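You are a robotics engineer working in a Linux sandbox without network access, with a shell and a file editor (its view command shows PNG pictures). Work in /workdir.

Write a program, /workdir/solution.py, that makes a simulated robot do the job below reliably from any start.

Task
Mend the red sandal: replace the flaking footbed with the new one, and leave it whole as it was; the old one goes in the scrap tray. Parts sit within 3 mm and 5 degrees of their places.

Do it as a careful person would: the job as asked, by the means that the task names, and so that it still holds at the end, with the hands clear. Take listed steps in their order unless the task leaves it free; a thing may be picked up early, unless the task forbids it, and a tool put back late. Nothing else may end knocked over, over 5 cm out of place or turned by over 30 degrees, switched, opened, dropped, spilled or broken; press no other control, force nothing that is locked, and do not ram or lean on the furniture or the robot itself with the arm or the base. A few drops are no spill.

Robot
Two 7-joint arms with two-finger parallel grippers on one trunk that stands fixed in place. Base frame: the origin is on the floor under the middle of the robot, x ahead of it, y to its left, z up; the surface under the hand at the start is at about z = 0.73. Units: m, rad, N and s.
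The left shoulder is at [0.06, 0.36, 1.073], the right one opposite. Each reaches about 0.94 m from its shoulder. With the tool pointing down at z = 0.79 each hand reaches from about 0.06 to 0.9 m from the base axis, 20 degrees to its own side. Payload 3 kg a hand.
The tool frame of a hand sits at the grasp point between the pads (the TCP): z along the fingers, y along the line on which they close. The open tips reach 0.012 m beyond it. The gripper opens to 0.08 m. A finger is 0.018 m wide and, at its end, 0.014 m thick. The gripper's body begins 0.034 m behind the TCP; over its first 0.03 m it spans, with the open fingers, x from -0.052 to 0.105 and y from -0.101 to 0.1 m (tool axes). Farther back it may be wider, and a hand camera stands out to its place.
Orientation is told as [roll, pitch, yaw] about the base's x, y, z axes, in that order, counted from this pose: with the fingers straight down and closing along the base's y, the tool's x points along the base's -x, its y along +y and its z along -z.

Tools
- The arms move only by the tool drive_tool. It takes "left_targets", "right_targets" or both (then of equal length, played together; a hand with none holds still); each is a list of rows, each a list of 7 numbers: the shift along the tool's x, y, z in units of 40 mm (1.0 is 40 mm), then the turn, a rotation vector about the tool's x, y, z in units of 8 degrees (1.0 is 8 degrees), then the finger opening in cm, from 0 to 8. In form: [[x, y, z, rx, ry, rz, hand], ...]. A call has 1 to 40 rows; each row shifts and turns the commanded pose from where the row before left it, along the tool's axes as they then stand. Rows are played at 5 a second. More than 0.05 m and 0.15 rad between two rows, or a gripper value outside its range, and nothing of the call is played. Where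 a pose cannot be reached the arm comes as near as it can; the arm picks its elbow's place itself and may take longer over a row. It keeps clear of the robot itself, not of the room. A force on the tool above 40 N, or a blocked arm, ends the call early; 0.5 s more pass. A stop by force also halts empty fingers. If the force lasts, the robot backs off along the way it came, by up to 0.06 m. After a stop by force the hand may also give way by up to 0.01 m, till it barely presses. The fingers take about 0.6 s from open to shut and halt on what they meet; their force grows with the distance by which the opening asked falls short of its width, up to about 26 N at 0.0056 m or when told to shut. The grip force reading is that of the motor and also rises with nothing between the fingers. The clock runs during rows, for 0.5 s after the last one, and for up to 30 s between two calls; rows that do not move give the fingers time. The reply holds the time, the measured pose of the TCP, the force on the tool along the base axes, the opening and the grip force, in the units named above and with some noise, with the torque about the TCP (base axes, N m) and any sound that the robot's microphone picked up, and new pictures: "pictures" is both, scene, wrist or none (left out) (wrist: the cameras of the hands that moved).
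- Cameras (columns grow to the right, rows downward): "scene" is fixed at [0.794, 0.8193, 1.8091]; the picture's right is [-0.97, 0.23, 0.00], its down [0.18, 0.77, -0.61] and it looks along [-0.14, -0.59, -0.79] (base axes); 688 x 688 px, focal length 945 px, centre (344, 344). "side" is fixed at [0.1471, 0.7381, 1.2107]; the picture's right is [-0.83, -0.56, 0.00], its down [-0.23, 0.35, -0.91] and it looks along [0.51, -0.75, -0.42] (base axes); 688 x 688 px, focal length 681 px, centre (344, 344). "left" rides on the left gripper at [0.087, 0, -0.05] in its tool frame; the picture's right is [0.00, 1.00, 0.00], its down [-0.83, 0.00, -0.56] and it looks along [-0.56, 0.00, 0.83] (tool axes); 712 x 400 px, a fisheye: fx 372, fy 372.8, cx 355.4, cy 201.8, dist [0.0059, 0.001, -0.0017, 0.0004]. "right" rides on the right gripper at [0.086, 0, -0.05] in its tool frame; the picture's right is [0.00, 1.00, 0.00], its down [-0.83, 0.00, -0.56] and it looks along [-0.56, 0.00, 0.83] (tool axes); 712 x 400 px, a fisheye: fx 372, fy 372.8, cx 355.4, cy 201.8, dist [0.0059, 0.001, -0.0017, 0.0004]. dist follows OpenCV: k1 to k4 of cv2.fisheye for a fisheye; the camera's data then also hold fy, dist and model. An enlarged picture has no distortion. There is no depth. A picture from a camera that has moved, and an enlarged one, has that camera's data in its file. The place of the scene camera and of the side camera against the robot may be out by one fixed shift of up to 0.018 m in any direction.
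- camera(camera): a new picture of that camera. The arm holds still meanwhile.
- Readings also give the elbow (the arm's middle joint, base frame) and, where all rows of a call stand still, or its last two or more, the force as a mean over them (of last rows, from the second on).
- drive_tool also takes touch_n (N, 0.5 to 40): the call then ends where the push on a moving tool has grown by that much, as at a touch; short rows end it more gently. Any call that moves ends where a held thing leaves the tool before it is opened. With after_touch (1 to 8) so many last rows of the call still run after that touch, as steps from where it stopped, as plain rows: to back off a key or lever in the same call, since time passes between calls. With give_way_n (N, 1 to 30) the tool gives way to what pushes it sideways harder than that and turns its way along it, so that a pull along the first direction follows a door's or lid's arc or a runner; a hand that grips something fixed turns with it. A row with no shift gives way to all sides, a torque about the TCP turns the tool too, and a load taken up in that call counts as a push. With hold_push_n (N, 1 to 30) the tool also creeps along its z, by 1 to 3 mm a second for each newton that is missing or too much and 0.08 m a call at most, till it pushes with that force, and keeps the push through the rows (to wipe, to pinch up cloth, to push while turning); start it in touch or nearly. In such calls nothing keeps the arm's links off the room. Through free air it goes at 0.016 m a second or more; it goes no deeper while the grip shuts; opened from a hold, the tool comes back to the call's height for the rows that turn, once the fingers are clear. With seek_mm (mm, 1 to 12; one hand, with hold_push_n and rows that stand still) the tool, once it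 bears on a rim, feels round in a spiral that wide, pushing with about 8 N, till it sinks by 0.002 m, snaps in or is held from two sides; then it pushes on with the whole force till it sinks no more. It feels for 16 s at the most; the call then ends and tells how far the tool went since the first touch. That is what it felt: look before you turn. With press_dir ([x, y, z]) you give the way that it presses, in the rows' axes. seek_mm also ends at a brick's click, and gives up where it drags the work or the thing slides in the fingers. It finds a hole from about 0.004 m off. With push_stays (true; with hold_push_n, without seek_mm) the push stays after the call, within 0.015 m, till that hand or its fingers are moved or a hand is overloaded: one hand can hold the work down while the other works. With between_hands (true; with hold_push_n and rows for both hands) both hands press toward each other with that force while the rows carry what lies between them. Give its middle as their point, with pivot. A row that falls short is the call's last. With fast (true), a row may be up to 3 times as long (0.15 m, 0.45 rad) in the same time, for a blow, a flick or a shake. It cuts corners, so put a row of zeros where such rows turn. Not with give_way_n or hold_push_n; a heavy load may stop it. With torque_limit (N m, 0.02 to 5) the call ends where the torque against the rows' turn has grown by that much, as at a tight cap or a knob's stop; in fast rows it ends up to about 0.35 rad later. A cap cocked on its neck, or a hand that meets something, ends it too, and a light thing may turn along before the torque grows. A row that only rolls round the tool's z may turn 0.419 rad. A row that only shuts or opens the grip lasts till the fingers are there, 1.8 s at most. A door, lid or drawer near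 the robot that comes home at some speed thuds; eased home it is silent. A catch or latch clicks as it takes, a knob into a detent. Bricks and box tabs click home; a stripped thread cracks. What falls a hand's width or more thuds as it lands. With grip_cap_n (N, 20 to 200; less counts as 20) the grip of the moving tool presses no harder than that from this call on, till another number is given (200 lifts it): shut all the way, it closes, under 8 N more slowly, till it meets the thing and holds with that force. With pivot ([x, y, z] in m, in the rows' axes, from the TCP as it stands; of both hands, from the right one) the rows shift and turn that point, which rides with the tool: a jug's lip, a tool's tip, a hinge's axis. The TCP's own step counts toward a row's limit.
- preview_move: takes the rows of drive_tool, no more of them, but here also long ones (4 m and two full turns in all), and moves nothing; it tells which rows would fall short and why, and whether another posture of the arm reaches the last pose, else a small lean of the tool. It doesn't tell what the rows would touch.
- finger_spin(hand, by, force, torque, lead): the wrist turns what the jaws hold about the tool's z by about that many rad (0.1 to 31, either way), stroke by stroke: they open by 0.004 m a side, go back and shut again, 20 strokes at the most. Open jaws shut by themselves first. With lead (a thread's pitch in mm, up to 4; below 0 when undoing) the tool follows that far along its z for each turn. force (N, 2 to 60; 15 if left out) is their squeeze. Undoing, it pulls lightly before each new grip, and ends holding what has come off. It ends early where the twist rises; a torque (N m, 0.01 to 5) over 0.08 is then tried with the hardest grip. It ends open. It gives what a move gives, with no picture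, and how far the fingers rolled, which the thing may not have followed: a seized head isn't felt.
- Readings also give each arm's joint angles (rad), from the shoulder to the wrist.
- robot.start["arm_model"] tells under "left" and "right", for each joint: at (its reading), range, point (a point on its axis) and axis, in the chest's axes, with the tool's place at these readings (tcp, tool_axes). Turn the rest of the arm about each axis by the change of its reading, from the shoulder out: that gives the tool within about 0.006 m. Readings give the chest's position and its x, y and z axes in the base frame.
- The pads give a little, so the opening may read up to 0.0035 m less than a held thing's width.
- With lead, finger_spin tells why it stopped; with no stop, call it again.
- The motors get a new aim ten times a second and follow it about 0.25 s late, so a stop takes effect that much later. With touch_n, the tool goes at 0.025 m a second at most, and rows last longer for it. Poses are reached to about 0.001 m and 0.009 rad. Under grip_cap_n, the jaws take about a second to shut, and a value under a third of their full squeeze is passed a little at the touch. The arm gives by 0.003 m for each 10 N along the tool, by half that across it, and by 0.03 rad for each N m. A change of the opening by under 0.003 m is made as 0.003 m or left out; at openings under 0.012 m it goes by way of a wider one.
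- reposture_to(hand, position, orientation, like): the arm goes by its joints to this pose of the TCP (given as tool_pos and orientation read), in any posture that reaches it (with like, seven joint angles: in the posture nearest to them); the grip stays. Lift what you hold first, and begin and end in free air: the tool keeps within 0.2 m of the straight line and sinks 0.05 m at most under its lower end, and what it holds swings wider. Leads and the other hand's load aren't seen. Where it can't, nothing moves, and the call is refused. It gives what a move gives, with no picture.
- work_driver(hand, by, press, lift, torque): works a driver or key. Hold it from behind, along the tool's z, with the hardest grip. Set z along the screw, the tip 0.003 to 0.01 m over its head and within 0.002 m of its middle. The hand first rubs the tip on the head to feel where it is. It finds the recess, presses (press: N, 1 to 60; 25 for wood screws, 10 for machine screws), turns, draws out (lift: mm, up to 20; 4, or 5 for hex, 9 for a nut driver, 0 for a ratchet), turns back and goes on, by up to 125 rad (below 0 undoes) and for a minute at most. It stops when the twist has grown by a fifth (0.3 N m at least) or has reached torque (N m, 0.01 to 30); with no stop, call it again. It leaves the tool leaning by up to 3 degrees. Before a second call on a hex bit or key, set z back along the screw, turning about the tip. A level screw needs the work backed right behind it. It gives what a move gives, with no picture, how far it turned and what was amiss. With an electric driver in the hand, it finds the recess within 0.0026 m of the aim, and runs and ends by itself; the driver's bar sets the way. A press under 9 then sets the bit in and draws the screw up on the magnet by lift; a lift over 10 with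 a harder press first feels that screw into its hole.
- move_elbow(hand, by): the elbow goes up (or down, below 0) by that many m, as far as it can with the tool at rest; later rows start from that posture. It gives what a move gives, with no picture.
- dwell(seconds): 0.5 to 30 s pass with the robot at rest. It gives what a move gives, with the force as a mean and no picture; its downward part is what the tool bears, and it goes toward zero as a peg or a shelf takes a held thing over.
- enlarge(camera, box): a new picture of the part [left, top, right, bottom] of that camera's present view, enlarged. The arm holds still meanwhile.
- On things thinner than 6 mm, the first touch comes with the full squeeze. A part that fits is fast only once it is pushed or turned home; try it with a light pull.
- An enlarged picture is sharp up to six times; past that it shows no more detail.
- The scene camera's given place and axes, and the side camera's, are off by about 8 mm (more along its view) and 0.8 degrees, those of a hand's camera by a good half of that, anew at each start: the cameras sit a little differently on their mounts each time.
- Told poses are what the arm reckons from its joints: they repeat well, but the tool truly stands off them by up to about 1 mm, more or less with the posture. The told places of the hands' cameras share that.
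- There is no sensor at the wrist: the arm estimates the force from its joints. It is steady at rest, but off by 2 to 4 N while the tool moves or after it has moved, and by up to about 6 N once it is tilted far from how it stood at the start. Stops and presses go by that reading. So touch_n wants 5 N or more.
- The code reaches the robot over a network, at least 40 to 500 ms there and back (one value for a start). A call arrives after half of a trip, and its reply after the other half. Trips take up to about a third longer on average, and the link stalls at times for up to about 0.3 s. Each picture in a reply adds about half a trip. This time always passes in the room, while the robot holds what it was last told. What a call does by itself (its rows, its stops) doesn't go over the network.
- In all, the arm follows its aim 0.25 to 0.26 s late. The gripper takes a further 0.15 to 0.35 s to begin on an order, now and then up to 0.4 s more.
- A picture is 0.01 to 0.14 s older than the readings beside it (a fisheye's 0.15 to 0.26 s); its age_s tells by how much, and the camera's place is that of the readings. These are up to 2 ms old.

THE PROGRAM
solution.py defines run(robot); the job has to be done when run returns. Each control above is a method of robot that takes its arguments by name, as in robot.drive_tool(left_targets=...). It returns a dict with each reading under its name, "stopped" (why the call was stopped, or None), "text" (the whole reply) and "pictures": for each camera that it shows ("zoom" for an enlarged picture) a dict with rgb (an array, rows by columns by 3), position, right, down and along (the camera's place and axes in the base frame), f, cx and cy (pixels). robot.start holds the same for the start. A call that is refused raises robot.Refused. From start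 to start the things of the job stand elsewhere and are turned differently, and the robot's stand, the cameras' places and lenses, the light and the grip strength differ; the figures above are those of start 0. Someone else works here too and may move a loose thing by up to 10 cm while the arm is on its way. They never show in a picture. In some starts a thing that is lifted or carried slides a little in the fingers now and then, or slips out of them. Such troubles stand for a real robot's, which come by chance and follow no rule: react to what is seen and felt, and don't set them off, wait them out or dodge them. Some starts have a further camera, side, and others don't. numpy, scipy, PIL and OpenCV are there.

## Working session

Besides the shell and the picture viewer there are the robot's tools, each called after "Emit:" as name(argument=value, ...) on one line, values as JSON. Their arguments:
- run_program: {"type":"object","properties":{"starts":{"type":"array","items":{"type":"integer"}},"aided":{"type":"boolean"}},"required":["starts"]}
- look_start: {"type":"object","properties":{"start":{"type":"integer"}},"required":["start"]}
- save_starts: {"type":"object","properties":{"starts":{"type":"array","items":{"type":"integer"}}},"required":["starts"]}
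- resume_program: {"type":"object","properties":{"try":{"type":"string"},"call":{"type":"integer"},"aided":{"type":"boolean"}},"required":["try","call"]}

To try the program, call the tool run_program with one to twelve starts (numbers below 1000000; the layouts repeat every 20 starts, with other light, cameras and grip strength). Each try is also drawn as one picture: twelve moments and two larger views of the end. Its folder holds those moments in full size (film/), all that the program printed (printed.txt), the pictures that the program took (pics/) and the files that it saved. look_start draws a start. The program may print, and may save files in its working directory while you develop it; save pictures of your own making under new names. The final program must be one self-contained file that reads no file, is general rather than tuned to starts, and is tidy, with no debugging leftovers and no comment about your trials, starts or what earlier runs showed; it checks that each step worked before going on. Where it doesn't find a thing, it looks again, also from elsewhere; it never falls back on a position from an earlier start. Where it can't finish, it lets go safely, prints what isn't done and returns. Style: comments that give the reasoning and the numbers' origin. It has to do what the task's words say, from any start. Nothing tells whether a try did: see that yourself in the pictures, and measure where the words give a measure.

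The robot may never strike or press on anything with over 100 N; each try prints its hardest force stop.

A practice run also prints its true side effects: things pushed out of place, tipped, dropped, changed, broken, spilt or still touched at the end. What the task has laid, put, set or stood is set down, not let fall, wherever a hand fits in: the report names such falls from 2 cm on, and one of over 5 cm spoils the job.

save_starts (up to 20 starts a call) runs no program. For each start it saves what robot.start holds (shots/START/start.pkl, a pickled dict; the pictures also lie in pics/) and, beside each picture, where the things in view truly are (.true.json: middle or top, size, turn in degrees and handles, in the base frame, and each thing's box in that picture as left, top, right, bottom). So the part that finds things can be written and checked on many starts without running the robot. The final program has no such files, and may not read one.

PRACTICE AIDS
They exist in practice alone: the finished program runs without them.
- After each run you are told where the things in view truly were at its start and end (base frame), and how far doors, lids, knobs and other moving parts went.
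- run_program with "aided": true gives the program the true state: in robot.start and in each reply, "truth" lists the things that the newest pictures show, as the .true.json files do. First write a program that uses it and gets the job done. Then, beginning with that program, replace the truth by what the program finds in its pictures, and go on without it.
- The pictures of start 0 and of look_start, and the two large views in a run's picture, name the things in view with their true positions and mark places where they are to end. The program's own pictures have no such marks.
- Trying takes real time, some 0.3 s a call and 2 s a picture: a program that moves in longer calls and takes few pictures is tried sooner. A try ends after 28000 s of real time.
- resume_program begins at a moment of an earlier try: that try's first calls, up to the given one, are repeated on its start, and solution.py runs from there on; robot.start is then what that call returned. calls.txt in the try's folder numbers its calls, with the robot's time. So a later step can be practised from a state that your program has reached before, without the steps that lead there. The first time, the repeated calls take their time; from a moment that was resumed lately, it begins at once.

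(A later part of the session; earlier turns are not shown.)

View /tmp/m0.png

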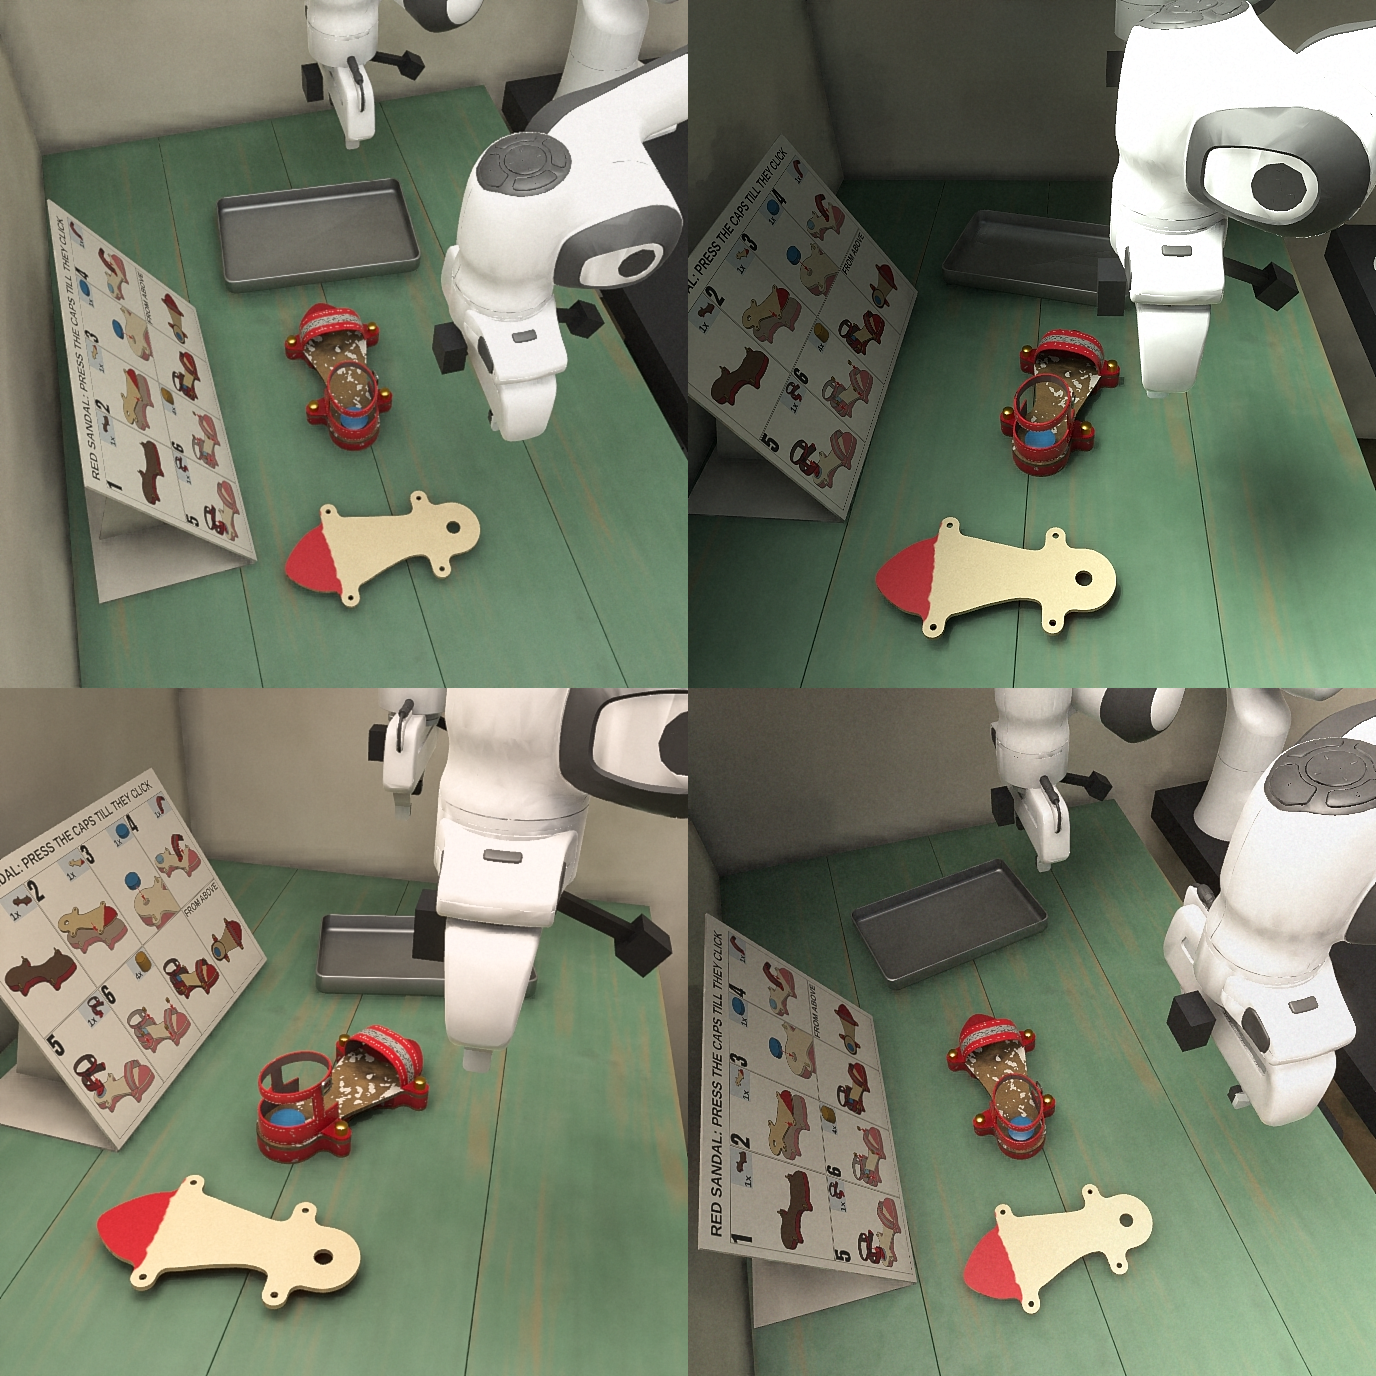

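```bash
cd /workdir; python3 -c "
from PIL import Image
im=Image.new('RGB',(400*4,400*4))
for j in range(16):
    im.paste(Image.open(f'shots/{4+j}/pics/000_scene.png').resize((400,400),Image.LANCZOS),((j%4)*400,(j//4)*400))
im.save(f'/tmp/m.png')
"
```

```text
(no output)
```

View /tmp/m.png

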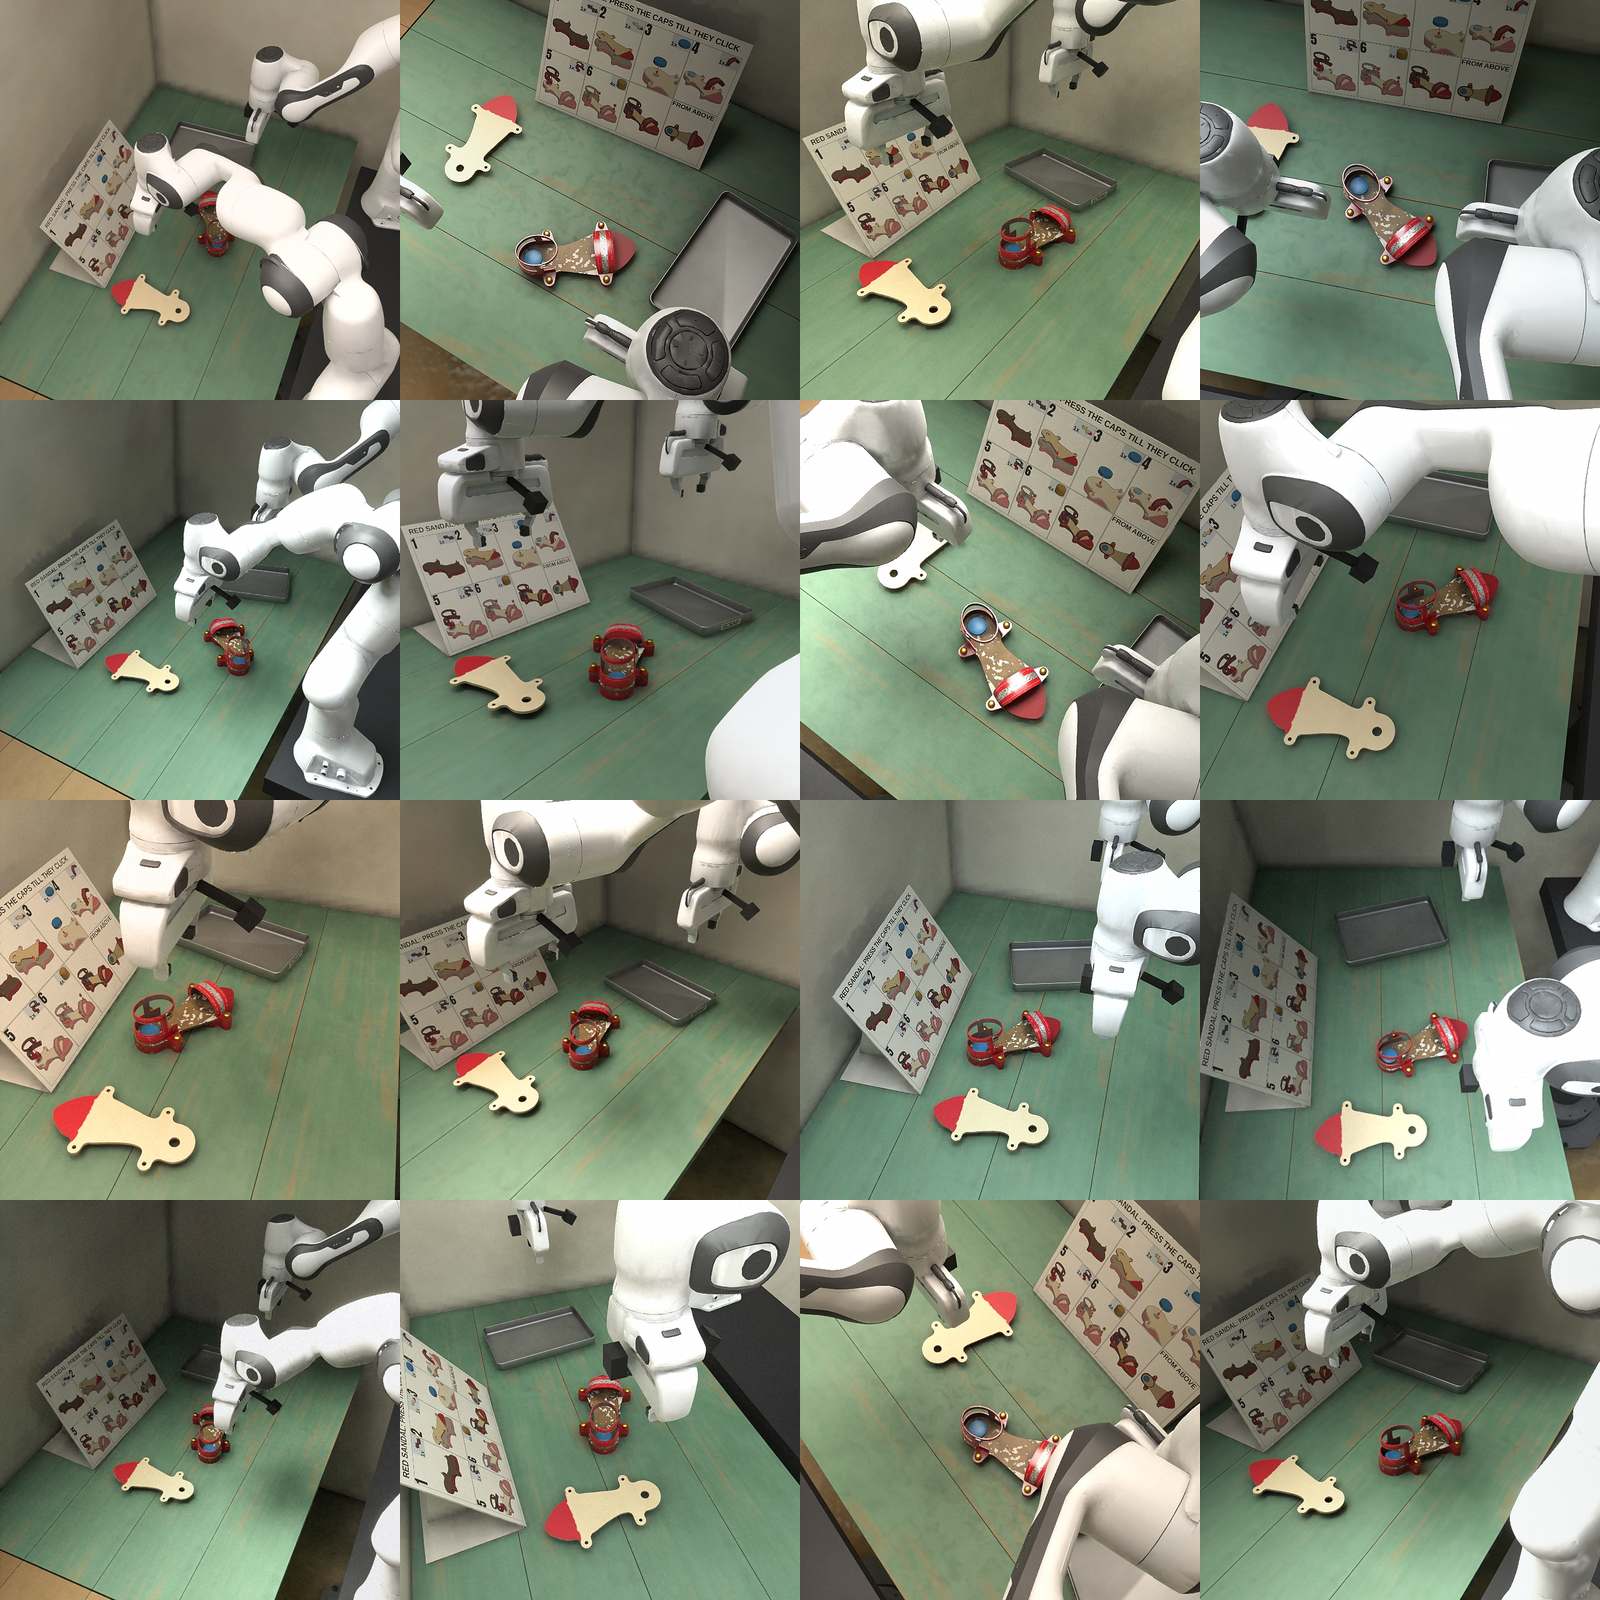

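```bash
mkdir -p /workdir/dev && cd /workdir && cat > dev/base.py <<'EOF'
import numpy as np, cv2, time, pickle, os
from scipy.spatial.transform import Rotation as Rot
R0 = np.diag([-1.0, 1.0, -1.0])
def Rz(a):
    c, s = np.cos(a), np.sin(a)
    return np.array([[c, -s, 0], [s, c, 0], [0, 0, 1.0]])
def ori2R(o):
    return Rot.from_euler('xyz', o).as_matrix() @ R0
def R2ori(R):
    return Rot.from_matrix(R @ R0.T).as_euler('xyz')
def down(yaw, pitch=0.0, roll=0.0):
    return ori2R([roll, pitch, yaw])
class Arm:
    def __init__(s, robot, name, state):
        s.robot, s.name, s.state = robot, name, state
        s.grip = 8.0
    @property
    def r(s): return s.state['r']
    @property
    def p(s): return np.array(s.r[s.name + '_tool_pos'])
    @property
    def R(s): return ori2R(s.r[s.name + '_orientation'])
    @property
    def F(s): return np.array(s.r[s.name + '_ft_force'])
    @property
    def gap(s): return s.r[s.name + '_finger_gap']
    def rows(s, p0, R0_, p1, R1, step=0.045, rstep=0.14, grip=None):
        rv = Rot.from_matrix(R0_.T @ R1).as_rotvec()
        n = max(1, int(np.ceil(max(np.linalg.norm(p1 - p0) / step, np.linalg.norm(rv) / rstep))))
        out = []
        Rc = R0_
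        dR = Rot.from_rotvec(rv / n).as_matrix()
        for i in range(n):
            d = Rc.T @ ((p1 - p0) / n)
            out.append(list(d / 0.04) + list(np.degrees(rv / n) / 8) + [s.grip if grip is None else grip])
            Rc = Rc @ dR
        return [[float(x) for x in r] for r in out]
    def drive(s, rows, **kw):
        r = s.robot.drive_tool(**{s.name + '_targets': rows}, **kw)
        s.state['r'] = r
        return r
    def go(s, p, R=None, step=0.045, grip=None, **kw):
        if grip is not None: s.grip = grip
        R = s.R if R is None else R
        rows = s.rows(s.p, s.R, np.array(p, float), R, step)
        while rows:
            r = s.drive(rows[:40], **kw); rows = rows[40:]
            if r['stopped']: break
        return r
    def hand(s, g, n=1, **kw):
        s.grip = g
        return s.drive([[0, 0, 0, 0, 0, 0, g]] * n, **kw)
    def show(s, tag=''):
        r = s.r
        print(tag, 't=%.1f' % r['clock'], s.name, r[s.name + '_tool_pos'], r[s.name + '_orientation'], 'F', r[s.name + '_ft_force'], 'M', r[s.name + '_moment'], 'gap', s.gap, 'gf', r[s.name + '_gripper_force'], 'stop', r['stopped'], {k: v for k, v in r.items() if 'sound' in k})
def truth(r, name):
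    return [t for t in r['truth'] if t['name'] == name and 'centre' in t]
def proj(c, P):
    P = np.atleast_2d(P) - np.array(c['position'])
    x, y, z = P @ np.array(c['right']), P @ np.array(c['down']), P @ np.array(c['along'])
    if c.get('model') == 'fisheye':
        rr = np.hypot(x, y); th = np.arctan2(rr, z); k = c['dist']
        td = th * (1 + k[0] * th**2 + k[1] * th**4 + k[2] * th**6 + k[3] * th**8)
        sc = td / np.maximum(rr, 1e-12)
        return np.stack([c['cx'] + c['f'] * x * sc, c['cy'] + c['fy'] * y * sc], 1)
    return np.stack([c['cx'] + c['f'] * x / z, c['cy'] + c.get('fy', c['f']) * y / z], 1)
def zoom(robot, cam, c, P, half):
    u, v = proj(c, P)[0]
    return robot.enlarge(camera=cam, box=[int(u - half), int(v - half), int(u + half), int(v + half)])
EOF
cat > dev/e1.py <<'EOF'
def run(robot):
    st = {'r': robot.start}
    L, Rr = Arm(robot, 'left', st), Arm(robot, 'right', st)
    print(os.getcwd(), os.listdir('.'), os.path.exists('/workdir/dev/base.py'))
    print(robot.start['truth'])
    T = robot.start
    sole = np.array(truth(T, 'red sandal sole')[0]['centre'])
    nf = np.array(truth(T, 'new footbed')[0]['centre'])
    r = L.go([0.45, 0.4, 1.2]); print(r['text'])
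    r = robot.enlarge(camera='side', box=[0, 170, 340, 460]); print(r['text'])
    print({k: v for k, v in r['pictures']['zoom'].items() if k != 'rgb'}, r['pictures']['zoom']['rgb'].shape)
    zoom(robot, 'side', T['pictures']['side'], sole, 80)
    zoom(robot, 'side', T['pictures']['side'], nf, 100)
    zoom(robot, 'scene', T['pictures']['scene'], sole, 85)
    # leaflet
    r = L.go([0.62, 0.08, 1.02], down(0, -0.4), pictures='wrist'); L.show()
    r = robot.enlarge(camera='left', box=[100, 0, 356, 200])
    r = robot.enlarge(camera='left', box=[356, 0, 612, 200])
    r = robot.enlarge(camera='left', box=[100, 150, 356, 350])
    r = robot.enlarge(camera='left', box=[356, 150, 612, 350])
    print({k: v for k, v in r['pictures']['zoom'].items() if k != 'rgb'}, r['pictures']['zoom']['rgb'].shape)
    r = L.go([0.58, 0.07, 0.88], down(0), pictures='wrist'); L.show()
    r = robot.enlarge(camera='left', box=[156, 0, 356, 200])
    r = robot.enlarge(camera='left', box=[356, 0, 556, 200])
    r = L.go([0.50, 0.07, 0.83], down(0, -0.5), pictures='wrist'); L.show()
    r = robot.enlarge(camera='left', box=[106, 50, 356, 300])
    r = robot.enlarge(camera='left', box=[356, 50, 606, 300])
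    print(r['text'])
EOF
cat dev/base.py dev/e1.py > solution.py
```

```text
(no output)
```

Emit:
run_program(starts=[0], aided=true)

```text
start 0: the program ran to its end; ended at 15 s after 16 calls; force stops 0; side effects: none; picture: runs/002_start0/film.png
truly, at the start (base frame, m): red sandal sole middle [0.611, 0.072, 0.747], turned -92.0 degrees; new footbed middle [0.622, 0.34, 0.748], turned 0.0 degrees; heel pad middle [0.613, 0.162, 0.757], turned -92.0 degrees; toe strap middle [0.609, 0.017, 0.775], turned -92.0 degrees; ankle strap middle [0.613, 0.15, 0.786], turned -92.0 degrees; brass cap middle [0.551, 0.019, 0.763], turned -92.0 degrees; brass cap middle [0.667, 0.015, 0.763], turned -92.0 degrees; brass cap middle [0.563, 0.133, 0.763], turned -92.0 degrees; brass cap middle [0.661, 0.13, 0.763], turned -92.0 degrees; flaking footbed middle [0.611, 0.072, 0.751], turned -92.0 degrees; scrap tray top [0.584, -0.197, 0.734], turned -95.0 degrees; scrap tray middle [0.584, -0.197, 0.745], turned -95.0 degrees
truly, at the end (base frame, m): red sandal sole middle [0.611, 0.072, 0.747], turned -92.0 degrees; new footbed middle [0.622, 0.34, 0.748], turned 0.0 degrees; heel pad middle [0.613, 0.162, 0.757], turned -92.0 degrees; toe strap middle [0.609, 0.017, 0.775], turned -92.0 degrees; ankle strap middle [0.613, 0.15, 0.786], turned -92.0 degrees; brass cap middle [0.551, 0.019, 0.763], turned -92.0 degrees; brass cap middle [0.667, 0.015, 0.763], turned -92.0 degrees; brass cap middle [0.563, 0.133, 0.763], turned -92.0 degrees; brass cap middle [0.661, 0.13, 0.763], turned -92.0 degrees; flaking footbed middle [0.611, 0.072, 0.751], turned -92.0 degrees; scrap tray top [0.584, -0.197, 0.734], turned -95.0 degrees; scrap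 tray middle [0.584, -0.197, 0.745], turned -95.0 degrees; leaflet middle [0.879, 0.112, 0.863], turned -88.0 degrees
, 'yaw': -92.0, 'tilt': 0, 'foot_top_z': [0.757, 0.769]}, {'name': 'brass cap', 'centre': [0.563, 0.133, 0.763], 'size': [0.014, 0.014, 0.012], 'yaw': -92.0, 'tilt': 0, 'foot_top_z': [0.757, 0.769]}, {'name': 'brass cap', 'centre': [0.661, 0.13, 0.763], 'size': [0.014, 0.014, 0.012], 'yaw': -92.0, 'tilt': 0, 'foot_top_z': [0.757, 0.769]}, {'name': 'flaking footbed', 'centre': [0.611, 0.072, 0.751], 'size': [0.245, 0.137, 0.005], 'yaw': -92.0, 'tilt': 0, 'foot_top_z': [0.749, 0.754]}, {'name': 'scrap tray', 'top': [0.584, -0.197, 0.734], 'size': [0.179, 0.294], 'yaw': -95.0}, {'name': 'scrap tray', 'centre': [0.584, -0.197, 0.745], 'size': [0.185, 0.3, 0.03], 'yaw': -95.0, 'tilt': 0, 'foot_top_z': [0.73, 0.76]}]
clock: 1.8
left_tool_pos: [0.4497, 0.4004, 1.2]
left_orientation: [0.0, -0.003, 0.0]
left_ft_force: [0.6, -2.0, -0.2]
left_moment: [0.25, 0.13, 0.11]
left_finger_gap: 0.0799
left_gripper_force: 0.1
left_joint angles: [-0.061, -0.532, -0.033, 2.265, -0.016, 1.407, -0.087]
left_elbow: [-0.03, 0.3569, 1.3871]
right_tool_pos: [0.5439, -0.1783, 0.9819]
right_orientation: [0.0, 0.0, 0.0]
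right_ft_force: [-0.5, -1.8, -0.5]
right_moment: [0.25, -0.02, 0.06]
right_finger_gap: 0.0799
right_gripper_force: 0.0
right_joint angles: [0.272, 0.023, 0.087, 2.288, -0.002, 0.831, 0.361]
right_elbow: [0.1441, -0.329, 1.387]
left joints allow a turn about the tool's z of: [4.712, -3.316]
chest position: [0.0003, -0.0001, 1.0729]
chest axes: [[1.0, 0.0001, -0.0003], [-0.0001, 1.0, 0.0], [0.0003, 0.0, 1.0]]
2.02 times; it has an f, cx and cy of its own
{'position': array([0.1471, 0.7381, 1.2107]), 'right': array([-0.8295, -0.5585,  0.    ]), 'down': array([-0.2345,  0.3482, -0.9076]), 'along': array([ 0.5069, -0.7529, -0.4198]), 'f': 1377.3, 'cx': 696.1, 'cy': 402.7, 'age_s': 0.053} (688, 688, 3)
 t=6.5 left [0.6196, 0.0802, 1.0196] [0.003, -0.391, 0.005] F [-1.2, 0.3, 1.0] M [0.19, -0.05, -0.06] gap 0.0799 gf 0.0 stop None {}
{'position': array([0.5212, 0.0809, 1.032 ]), 'right': array([-0.0051,  1.    , -0.0011]), 'down': array([0.5492, 0.0038, 0.8357]), 'along': array([ 0.8357,  0.0036, -0.5493]), 'f': 811.0, 'cx': -1.6, 'cy': 217.8, 'age_s': 0.183} (712, 712, 3)
 t=10.4 left [0.5807, 0.0697, 0.8797] [0.0, -0.005, -0.005] F [0.9, -1.2, 0.9] M [0.32, 0.23, 0.05] gap 0.0799 gf 0.1 stop None {}
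 t=13.3 left [0.4997, 0.0697, 0.8308] [-0.005, -0.503, -0.002] F [0.1, -1.3, 0.8] M [0.36, 0.06, 0.13] gap 0.0799 gf 0.1 stop None {}
2.25 times; it has an f, cx and cy of its own
```

```bash
cd /workdir; ls runs/002_start0 runs/002_start0/*/; head -c 400 runs/002_start0/printed.txt; cat runs/002_start0/calls.txt; cat > dev/mont.py <<'EOF'
import sys
from PIL import Image, ImageDraw
def mont(files, out, cols=2, w=700):
    ims=[Image.open(f).convert('RGB') for f in files]
    ims=[i.resize((w,int(i.height*w/i.width)),Image.LANCZOS) for i in ims]
    rows=[ims[i:i+cols] for i in range(0,len(ims),cols)]
    H=sum(max(i.height for i in r) for r in rows)
    M=Image.new('RGB',(w*cols,H)); y=0; k=0
    for r in rows:
        for j,i in enumerate(r):
            M.paste(i,(j*w,y)); ImageDraw.Draw(M).text((j*w+3,y+3),files[k].split('/')[-1],fill=(255,255,0)); k+=1
        y+=max(i.height for i in r)
    M.save(out)
if __name__=='__main__':
    mont(sys.argv[3:],'/tmp/m.png',int(sys.argv[1]),int(sys.argv[2]))
EOF
python3 dev/mont.py 2 688 $(ls runs/002_start0/pics/*zoom*.png | head -4)
```

```text
runs/002_start0:
calls.txt
film
film.png
pics
printed.txt
solution.py

runs/002_start0/film/:
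00_0s.png
01_0s.png
02_7s.png
03_7s.png
04_7s.png
05_7s.png
06_13s.png
07_13s.png
08_13s.png
09_13s.png
10_15s.png
11_15s.png

runs/002_start0/pics/:
000_left.json
000_left.png
000_right.json
000_right.png
000_scene.json
000_scene.png
000_side.json
000_side.png
002_zoom.json
002_zoom.png
003_zoom.json
003_zoom.png
004_zoom.json
004_zoom.png
005_zoom.json
005_zoom.png
006_left.json
006_left.png
008_zoom.json
008_zoom.png
009_zoom.json
009_zoom.png
010_zoom.json
010_zoom.png
011_zoom.json
011_zoom.png
012_left.json
012_left.png
013_zoom.json
013_zoom.png
014_zoom.json
014_zoom.png
015_left.json
015_left.png
017_zoom.json
017_zoom.png
018_zoom.json
018_zoom.png
/workdir/runs/002_start0 ['.link', 'solution.py', 'printed.txt', 'pics'] True
[{'name': 'red sandal sole', 'centre': [0.611, 0.072, 0.747], 'size': [0.245, 0.137, 0.034], 'yaw': -92.0, 'tilt': 0, 'foot_top_z': [0.73, 0.764]}, {'name': 'new footbed', 'centre': [0.622, 0.34, 0.748], 'size': [0.245, 0.137, 0.005], 'yaw': 0.0, 'tilt': 0, 'foot_top_z': [0.746, 0.751]}, {'name': 'heel pad', 'centre': [01 1.8 s drive_tool
2 2.1 s enlarge
3 2.5 s enlarge
4 3.0 s enlarge
5 3.5 s enlarge
6 6.5 s drive_tool
7 7.0 s enlarge
8 7.5 s enlarge
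9 8.0 s enlarge
10 8.4 s enlarge
11 10.4 s drive_tool
12 10.9 s enlarge
13 11.4 s enlarge
14 13.3 s drive_tool
15 13.8 s enlarge
16 14.3 s enlarge
```

View /tmp/m.png

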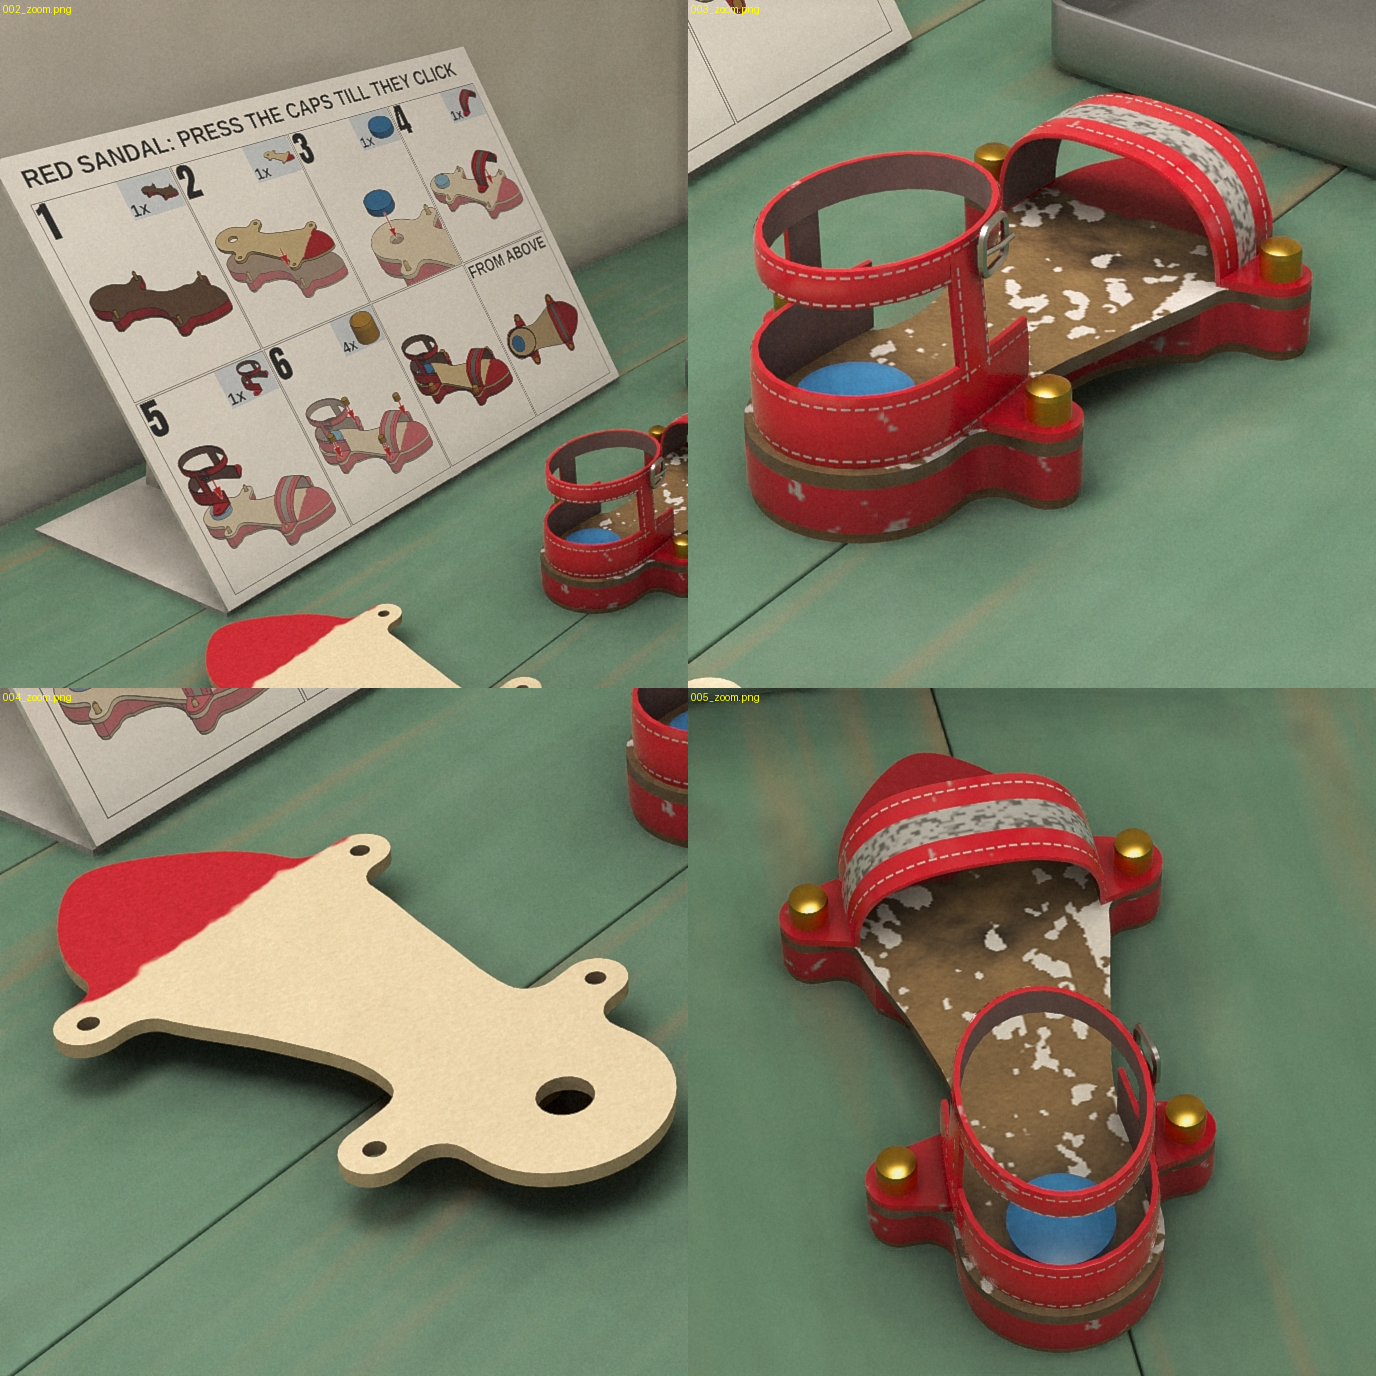

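```bash
cd /workdir; P=runs/002_start0/pics; python3 dev/mont.py 2 700 $P/012_left.png $P/015_left.png $P/013_zoom.png $P/014_zoom.png $P/017_zoom.png $P/018_zoom.png
```

```text
(no output)
```

View /tmp/m.png

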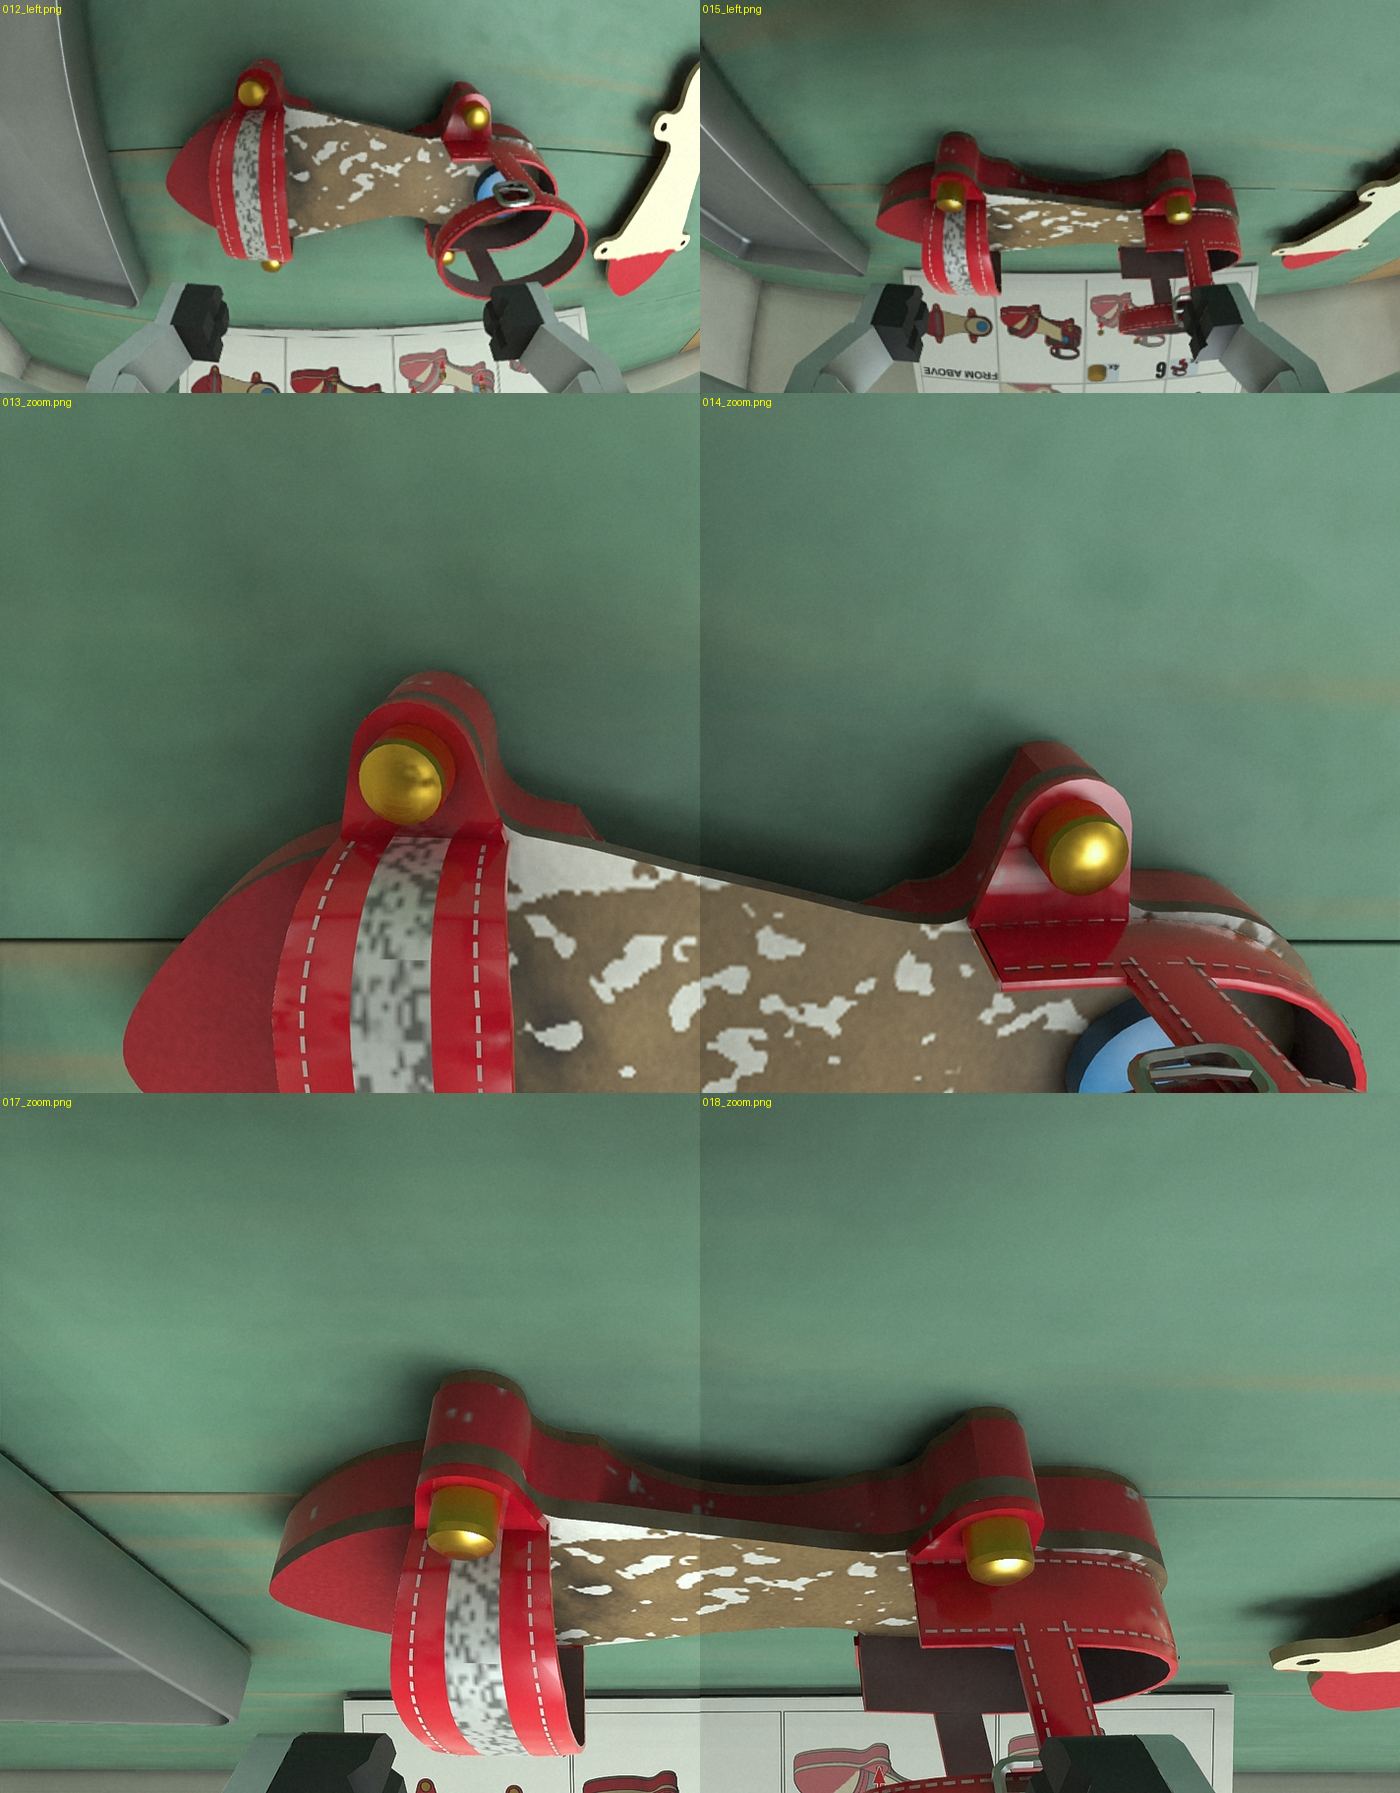

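```bash
cd /workdir && cat > dev/e2.py <<'EOF'
def pt(r, names=None):
    for t in r.get('truth', []):
        if 'centre' in t and (names is None or t['name'] in names): print('    ', t['name'], t['centre'], t['yaw'], t['tilt'])
def run(robot):
    st = {'r': robot.start}
    L, Rr = Arm(robot, 'left', st), Arm(robot, 'right', st)
    T = robot.start
    sole = truth(T, 'red sandal sole')[0]
    psi = np.radians(sole['yaw'])
    cap = np.array([0.551, 0.019, 0.763])
    R = down(psi + np.pi / 2)
    Rr.go([0.5, -0.35, 1.0])
    L.go(cap + [0, 0, 0.1], R, grip=3.0); L.show()
    L.go(cap + [0, 0, 0.03], R, pictures='wrist'); L.show()
    r = L.go([cap[0], cap[1], 0.771], R, touch_n=8, pictures='both'); L.show(); print(r['text'])
    robot.enlarge(camera='left', box=[276, 240, 436, 400])
    r = L.hand(0.0, 1); L.show(); print(r['text'])
    robot.enlarge(camera='left', box=[276, 240, 436, 400])
    for i in range(6):
        r = L.drive([[0, 0, -0.05, 0, 0, 0, 0]] + [[0]*7]*3, pictures='scene'); L.show(i); pt(r, ['red sandal sole', 'brass cap'])
    print(r['text'])
    zoom(robot, 'side', T['pictures']['side'], cap, 100)
EOF
cat dev/base.py dev/e2.py > solution.py
```

```text
(no output)
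```

Emit:
run_program(starts=[0], aided=true)

```text
start 0: the program ran to its end; ended at 21 s after 14 calls; force stops 0; side effects: rs cap0 is still touched; picture: runs/003_start0/film.png
truly, at the start (base frame, m): red sandal sole middle [0.611, 0.072, 0.747], turned -92.0 degrees; new footbed middle [0.622, 0.34, 0.748], turned 0.0 degrees; heel pad middle [0.613, 0.162, 0.757], turned -92.0 degrees; toe strap middle [0.609, 0.017, 0.775], turned -92.0 degrees; ankle strap middle [0.613, 0.15, 0.786], turned -92.0 degrees; brass cap middle [0.551, 0.019, 0.763], turned -92.0 degrees; brass cap middle [0.667, 0.015, 0.763], turned -92.0 degrees; brass cap middle [0.563, 0.133, 0.763], turned -92.0 degrees; brass cap middle [0.661, 0.13, 0.763], turned -92.0 degrees; flaking footbed middle [0.611, 0.072, 0.751], turned -92.0 degrees; scrap tray top [0.584, -0.197, 0.734], turned -95.0 degrees; scrap tray middle [0.584, -0.197, 0.745], turned -95.0 degrees
truly, at the end (base frame, m): red sandal sole middle [0.61, 0.071, 0.753], turned -92.0 degrees; new footbed middle [0.622, 0.34, 0.748], turned 0.0 degrees; heel pad middle [0.614, 0.161, 0.761], turned -92.0 degrees; toe strap middle [0.61, 0.017, 0.781], turned -92.0 degrees; ankle strap middle [0.615, 0.15, 0.79], turned -92.0 degrees; brass cap middle [0.551, 0.019, 0.774], turned -92.0 degrees; brass cap middle [0.666, 0.014, 0.765], turned -92.0 degrees; brass cap middle [0.564, 0.133, 0.771], turned -92.0 degrees; brass cap middle [0.662, 0.129, 0.764], turned -92.0 degrees; flaking footbed middle [0.61, 0.071, 0.757], turned -92.0 degrees; scrap tray top [0.584, -0.197, 0.734], turned -95.0 degrees; scrap tray middle [0.584, -0.197, 0.745], turned -95.0 degrees; leaflet middle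 [0.879, 0.112, 0.863], turned -88.0 degrees
92.0 1
     brass cap [0.551, 0.019, 0.766] -92.0 1
     brass cap [0.667, 0.015, 0.764] -92.0 1
     brass cap [0.563, 0.133, 0.765] -92.0 1
     brass cap [0.661, 0.13, 0.763] -92.0 1
2 t=14.8 left [0.5508, 0.0189, 0.7763] [-0.002, -0.003, -0.035] F [-0.4, -1.9, -2.3] M [0.22, 0.23, -0.04] gap 0.013 gf 26.4 stop None {}
     red sandal sole [0.61, 0.071, 0.75] -92.0 2
     brass cap [0.551, 0.018, 0.768] -92.0 2
     brass cap [0.666, 0.015, 0.764] -92.0 2
     brass cap [0.563, 0.133, 0.767] -92.0 2
     brass cap [0.661, 0.13, 0.763] -92.0 2
3 t=16.6 left [0.551, 0.0193, 0.7777] [-0.002, -0.003, -0.035] F [0.5, -0.3, -3.3] M [0.18, 0.23, -0.03] gap 0.013 gf 26.4 stop None {}
     red sandal sole [0.61, 0.071, 0.75] -92.0 3
     brass cap [0.551, 0.019, 0.769] -92.0 2
     brass cap [0.667, 0.015, 0.764] -92.0 3
     brass cap [0.564, 0.133, 0.768] -92.0 3
     brass cap [0.662, 0.13, 0.763] -92.0 3
4 t=18.4 left [0.5508, 0.0192, 0.7805] [-0.002, -0.003, -0.035] F [0.8, -0.9, -2.5] M [0.25, 0.23, 0.01] gap 0.013 gf 26.0 stop None {}
     red sandal sole [0.61, 0.071, 0.752] -92.0 4
     brass cap [0.551, 0.019, 0.772] -92.0 4
     brass cap [0.666, 0.014, 0.765] -92.0 4
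     brass cap [0.564, 0.133, 0.77] -92.0 4
     brass cap [0.662, 0.13, 0.764] -92.0 4
5 t=20.2 left [0.5512, 0.0194, 0.7822] [-0.002, -0.003, -0.035] F [0.0, 0.2, -2.8] M [0.19, 0.16, 0.0] gap 0.013 gf 26.5 stop None {}
     red sandal sole [0.61, 0.071, 0.753] -92.0 4
     brass cap [0.551, 0.019, 0.774] -92.0 4
     brass cap [0.666, 0.014, 0.765] -92.0 4
     brass cap [0.564, 0.133, 0.771] -92.0 4
     brass cap [0.662, 0.129, 0.764] -92.0 4
clock: 20.2
left_tool_pos: [0.5512, 0.0194, 0.7822]
left_orientation: [-0.002, -0.003, -0.035]
left_ft_force: [0.0, 0.2, -2.8]
left_mean force: [0.27, 0.24, -2.67]
left_moment: [0.19, 0.16, 0.0]
left_finger_gap: 0.013
left_gripper_force: 26.5
left_joint angles: [0.386, 0.628, 0.211, 2.012, -0.25, 0.52, 0.74]
left_elbow: [0.286, 0.25, 1.281]
right_tool_pos: [0.4999, -0.3496, 1.0004]
right_orientation: [0.0, 0.0, 0.0]
right_ft_force: [-1.2, -2.0, -1.3]
right_mean force: [-1.17, -1.9, -1.23]
right_moment: [0.29, 0.05, -0.13]
right_finger_gap: 0.0799
right_gripper_force: 0.1
right_joint angles: [0.112, -0.227, -0.087, 2.52, -0.026, 0.848, 0.044]
right_elbow: [0.0701, -0.3661, 1.3991]
left joints allow a turn about the tool's z of: [4.887, -2.094]
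chest position: [0.0, -0.0001, 1.0729]
chest axes: [[1.0, 0.0, 0.0], [0.0, 1.0, 0.0], [0.0, 0.0, 1.0]]
```

```bash
cd /workdir; grep -v -e right_ -e chest -e '^     ' runs/003_start0/printed.txt | head -40; ls runs/003_start0/pics/*.png;  python3 dev/mont.py 2 600 $(ls runs/003_start0/pics/*zoom*.png | head -4) runs/003_start0/pics/*5_left.png
```

```text
 t=4.0 left [0.5503, 0.0196, 0.8624] [0.007, 0.002, -0.035] F [-0.2, 0.9, 0.4] M [-0.05, 0.05, 0.14] gap 0.0297 gf 0.0 stop None {}
 t=5.2 left [0.5519, 0.0183, 0.7934] [-0.005, 0.002, -0.035] F [0.2, -0.8, 0.4] M [0.18, -0.04, 0.09] gap 0.0297 gf 0.0 stop None {}
 t=7.1 left [0.5509, 0.0189, 0.7705] [-0.005, 0.002, -0.035] F [0.0, -0.3, 0.4] M [0.15, 0.06, 0.09] gap 0.0297 gf 0.0 stop None {}
clock: 7.1
left_tool_pos: [0.5509, 0.0189, 0.7705]
left_orientation: [-0.005, 0.002, -0.035]
left_ft_force: [0.0, -0.3, 0.4]
left_moment: [0.15, 0.06, 0.09]
left_finger_gap: 0.0297
left_gripper_force: 0.0
left_joint angles: [0.386, 0.658, 0.209, 2.002, -0.253, 0.506, 0.738]
left_elbow: [0.2921, 0.2469, 1.274]
left joints allow a turn about the tool's z of: [4.887, -2.094]
 t=9.1 left [0.5513, 0.0192, 0.7714] [-0.002, -0.005, -0.035] F [1.1, -1.9, 0.8] M [0.24, 0.12, 0.04] gap 0.013 gf 25.8 stop None {}
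clock: 9.1
left_tool_pos: [0.5513, 0.0192, 0.7714]
left_orientation: [-0.002, -0.005, -0.035]
left_ft_force: [1.1, -1.9, 0.8]
left_mean force: [0.75, -1.48, 0.61]
left_moment: [0.24, 0.12, 0.04]
left_finger_gap: 0.013
left_gripper_force: 25.8
left_joint angles: [0.394, 0.654, 0.201, 2.004, -0.26, 0.503, 0.749]
left_elbow: [0.2901, 0.2459, 1.2749]
left joints allow a turn about the tool's z of: [4.887, -2.094]
0 t=11.2 left [0.551, 0.0192, 0.7728] [-0.002, -0.003, -0.035] F [0.5, -0.8, -1.8] M [0.2, 0.14, 0.0] gap 0.013 gf 25.8 stop None {}
1 t=13.0 left [0.551, 0.0192, 0.7744] [-0.002, -0.005, -0.035] F [0.9, -0.8, -1.9] M [0.18, 0.24, -0.03] gap 0.013 gf 25.7 stop None {}
2 t=14.8 left [0.5508, 0.0189, 0.7763] [-0.002, -0.003, -0.035] F [-0.4, -1.9, -2.3] M [0.22, 0.23, -0.04] gap 0.013 gf 26.4 stop None {}
3 t=16.6 left [0.551, 0.0193, 0.7777] [-0.002, -0.003, -0.035] F [0.5, -0.3, -3.3] M [0.18, 0.23, -0.03] gap 0.013 gf 26.4 stop None {}
4 t=18.4 left [0.5508, 0.0192, 0.7805] [-0.002, -0.003, -0.035] F [0.8, -0.9, -2.5] M [0.25, 0.23, 0.01] gap 0.013 gf 26.0 stop None {}
5 t=20.2 left [0.5512, 0.0194, 0.7822] [-0.002, -0.003, -0.035] F [0.0, 0.2, -2.8] M [0.19, 0.16, 0.0] gap 0.013 gf 26.5 stop None {}
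clock: 20.2
left_tool_pos: [0.5512, 0.0194, 0.7822]
left_orientation: [-0.002, -0.003, -0.035]
left_ft_force: [0.0, 0.2, -2.8]
left_mean force: [0.27, 0.24, -2.67]
left_moment: [0.19, 0.16, 0.0]
left_finger_gap: 0.013
left_gripper_force: 26.5
left_joint angles: [0.386, 0.628, 0.211, 2.012, -0.25, 0.52, 0.74]
runs/003_start0/pics/000_left.png
runs/003_start0/pics/000_right.png
runs/003_start0/pics/000_scene.png
runs/003_start0/pics/000_side.png
runs/003_start0/pics/003_left.png
runs/003_start0/pics/005_left.png
runs/003_start0/pics/005_scene.png
runs/003_start0/pics/006_zoom.png
runs/003_start0/pics/008_zoom.png
runs/003_start0/pics/009_scene.png
runs/003_start0/pics/010_scene.png
runs/003_start0/pics/011_scene.png
runs/003_start0/pics/012_scene.png
runs/003_start0/pics/013_scene.png
runs/003_start0/pics/014_scene.png
runs/003_start0/pics/015_zoom.png
```

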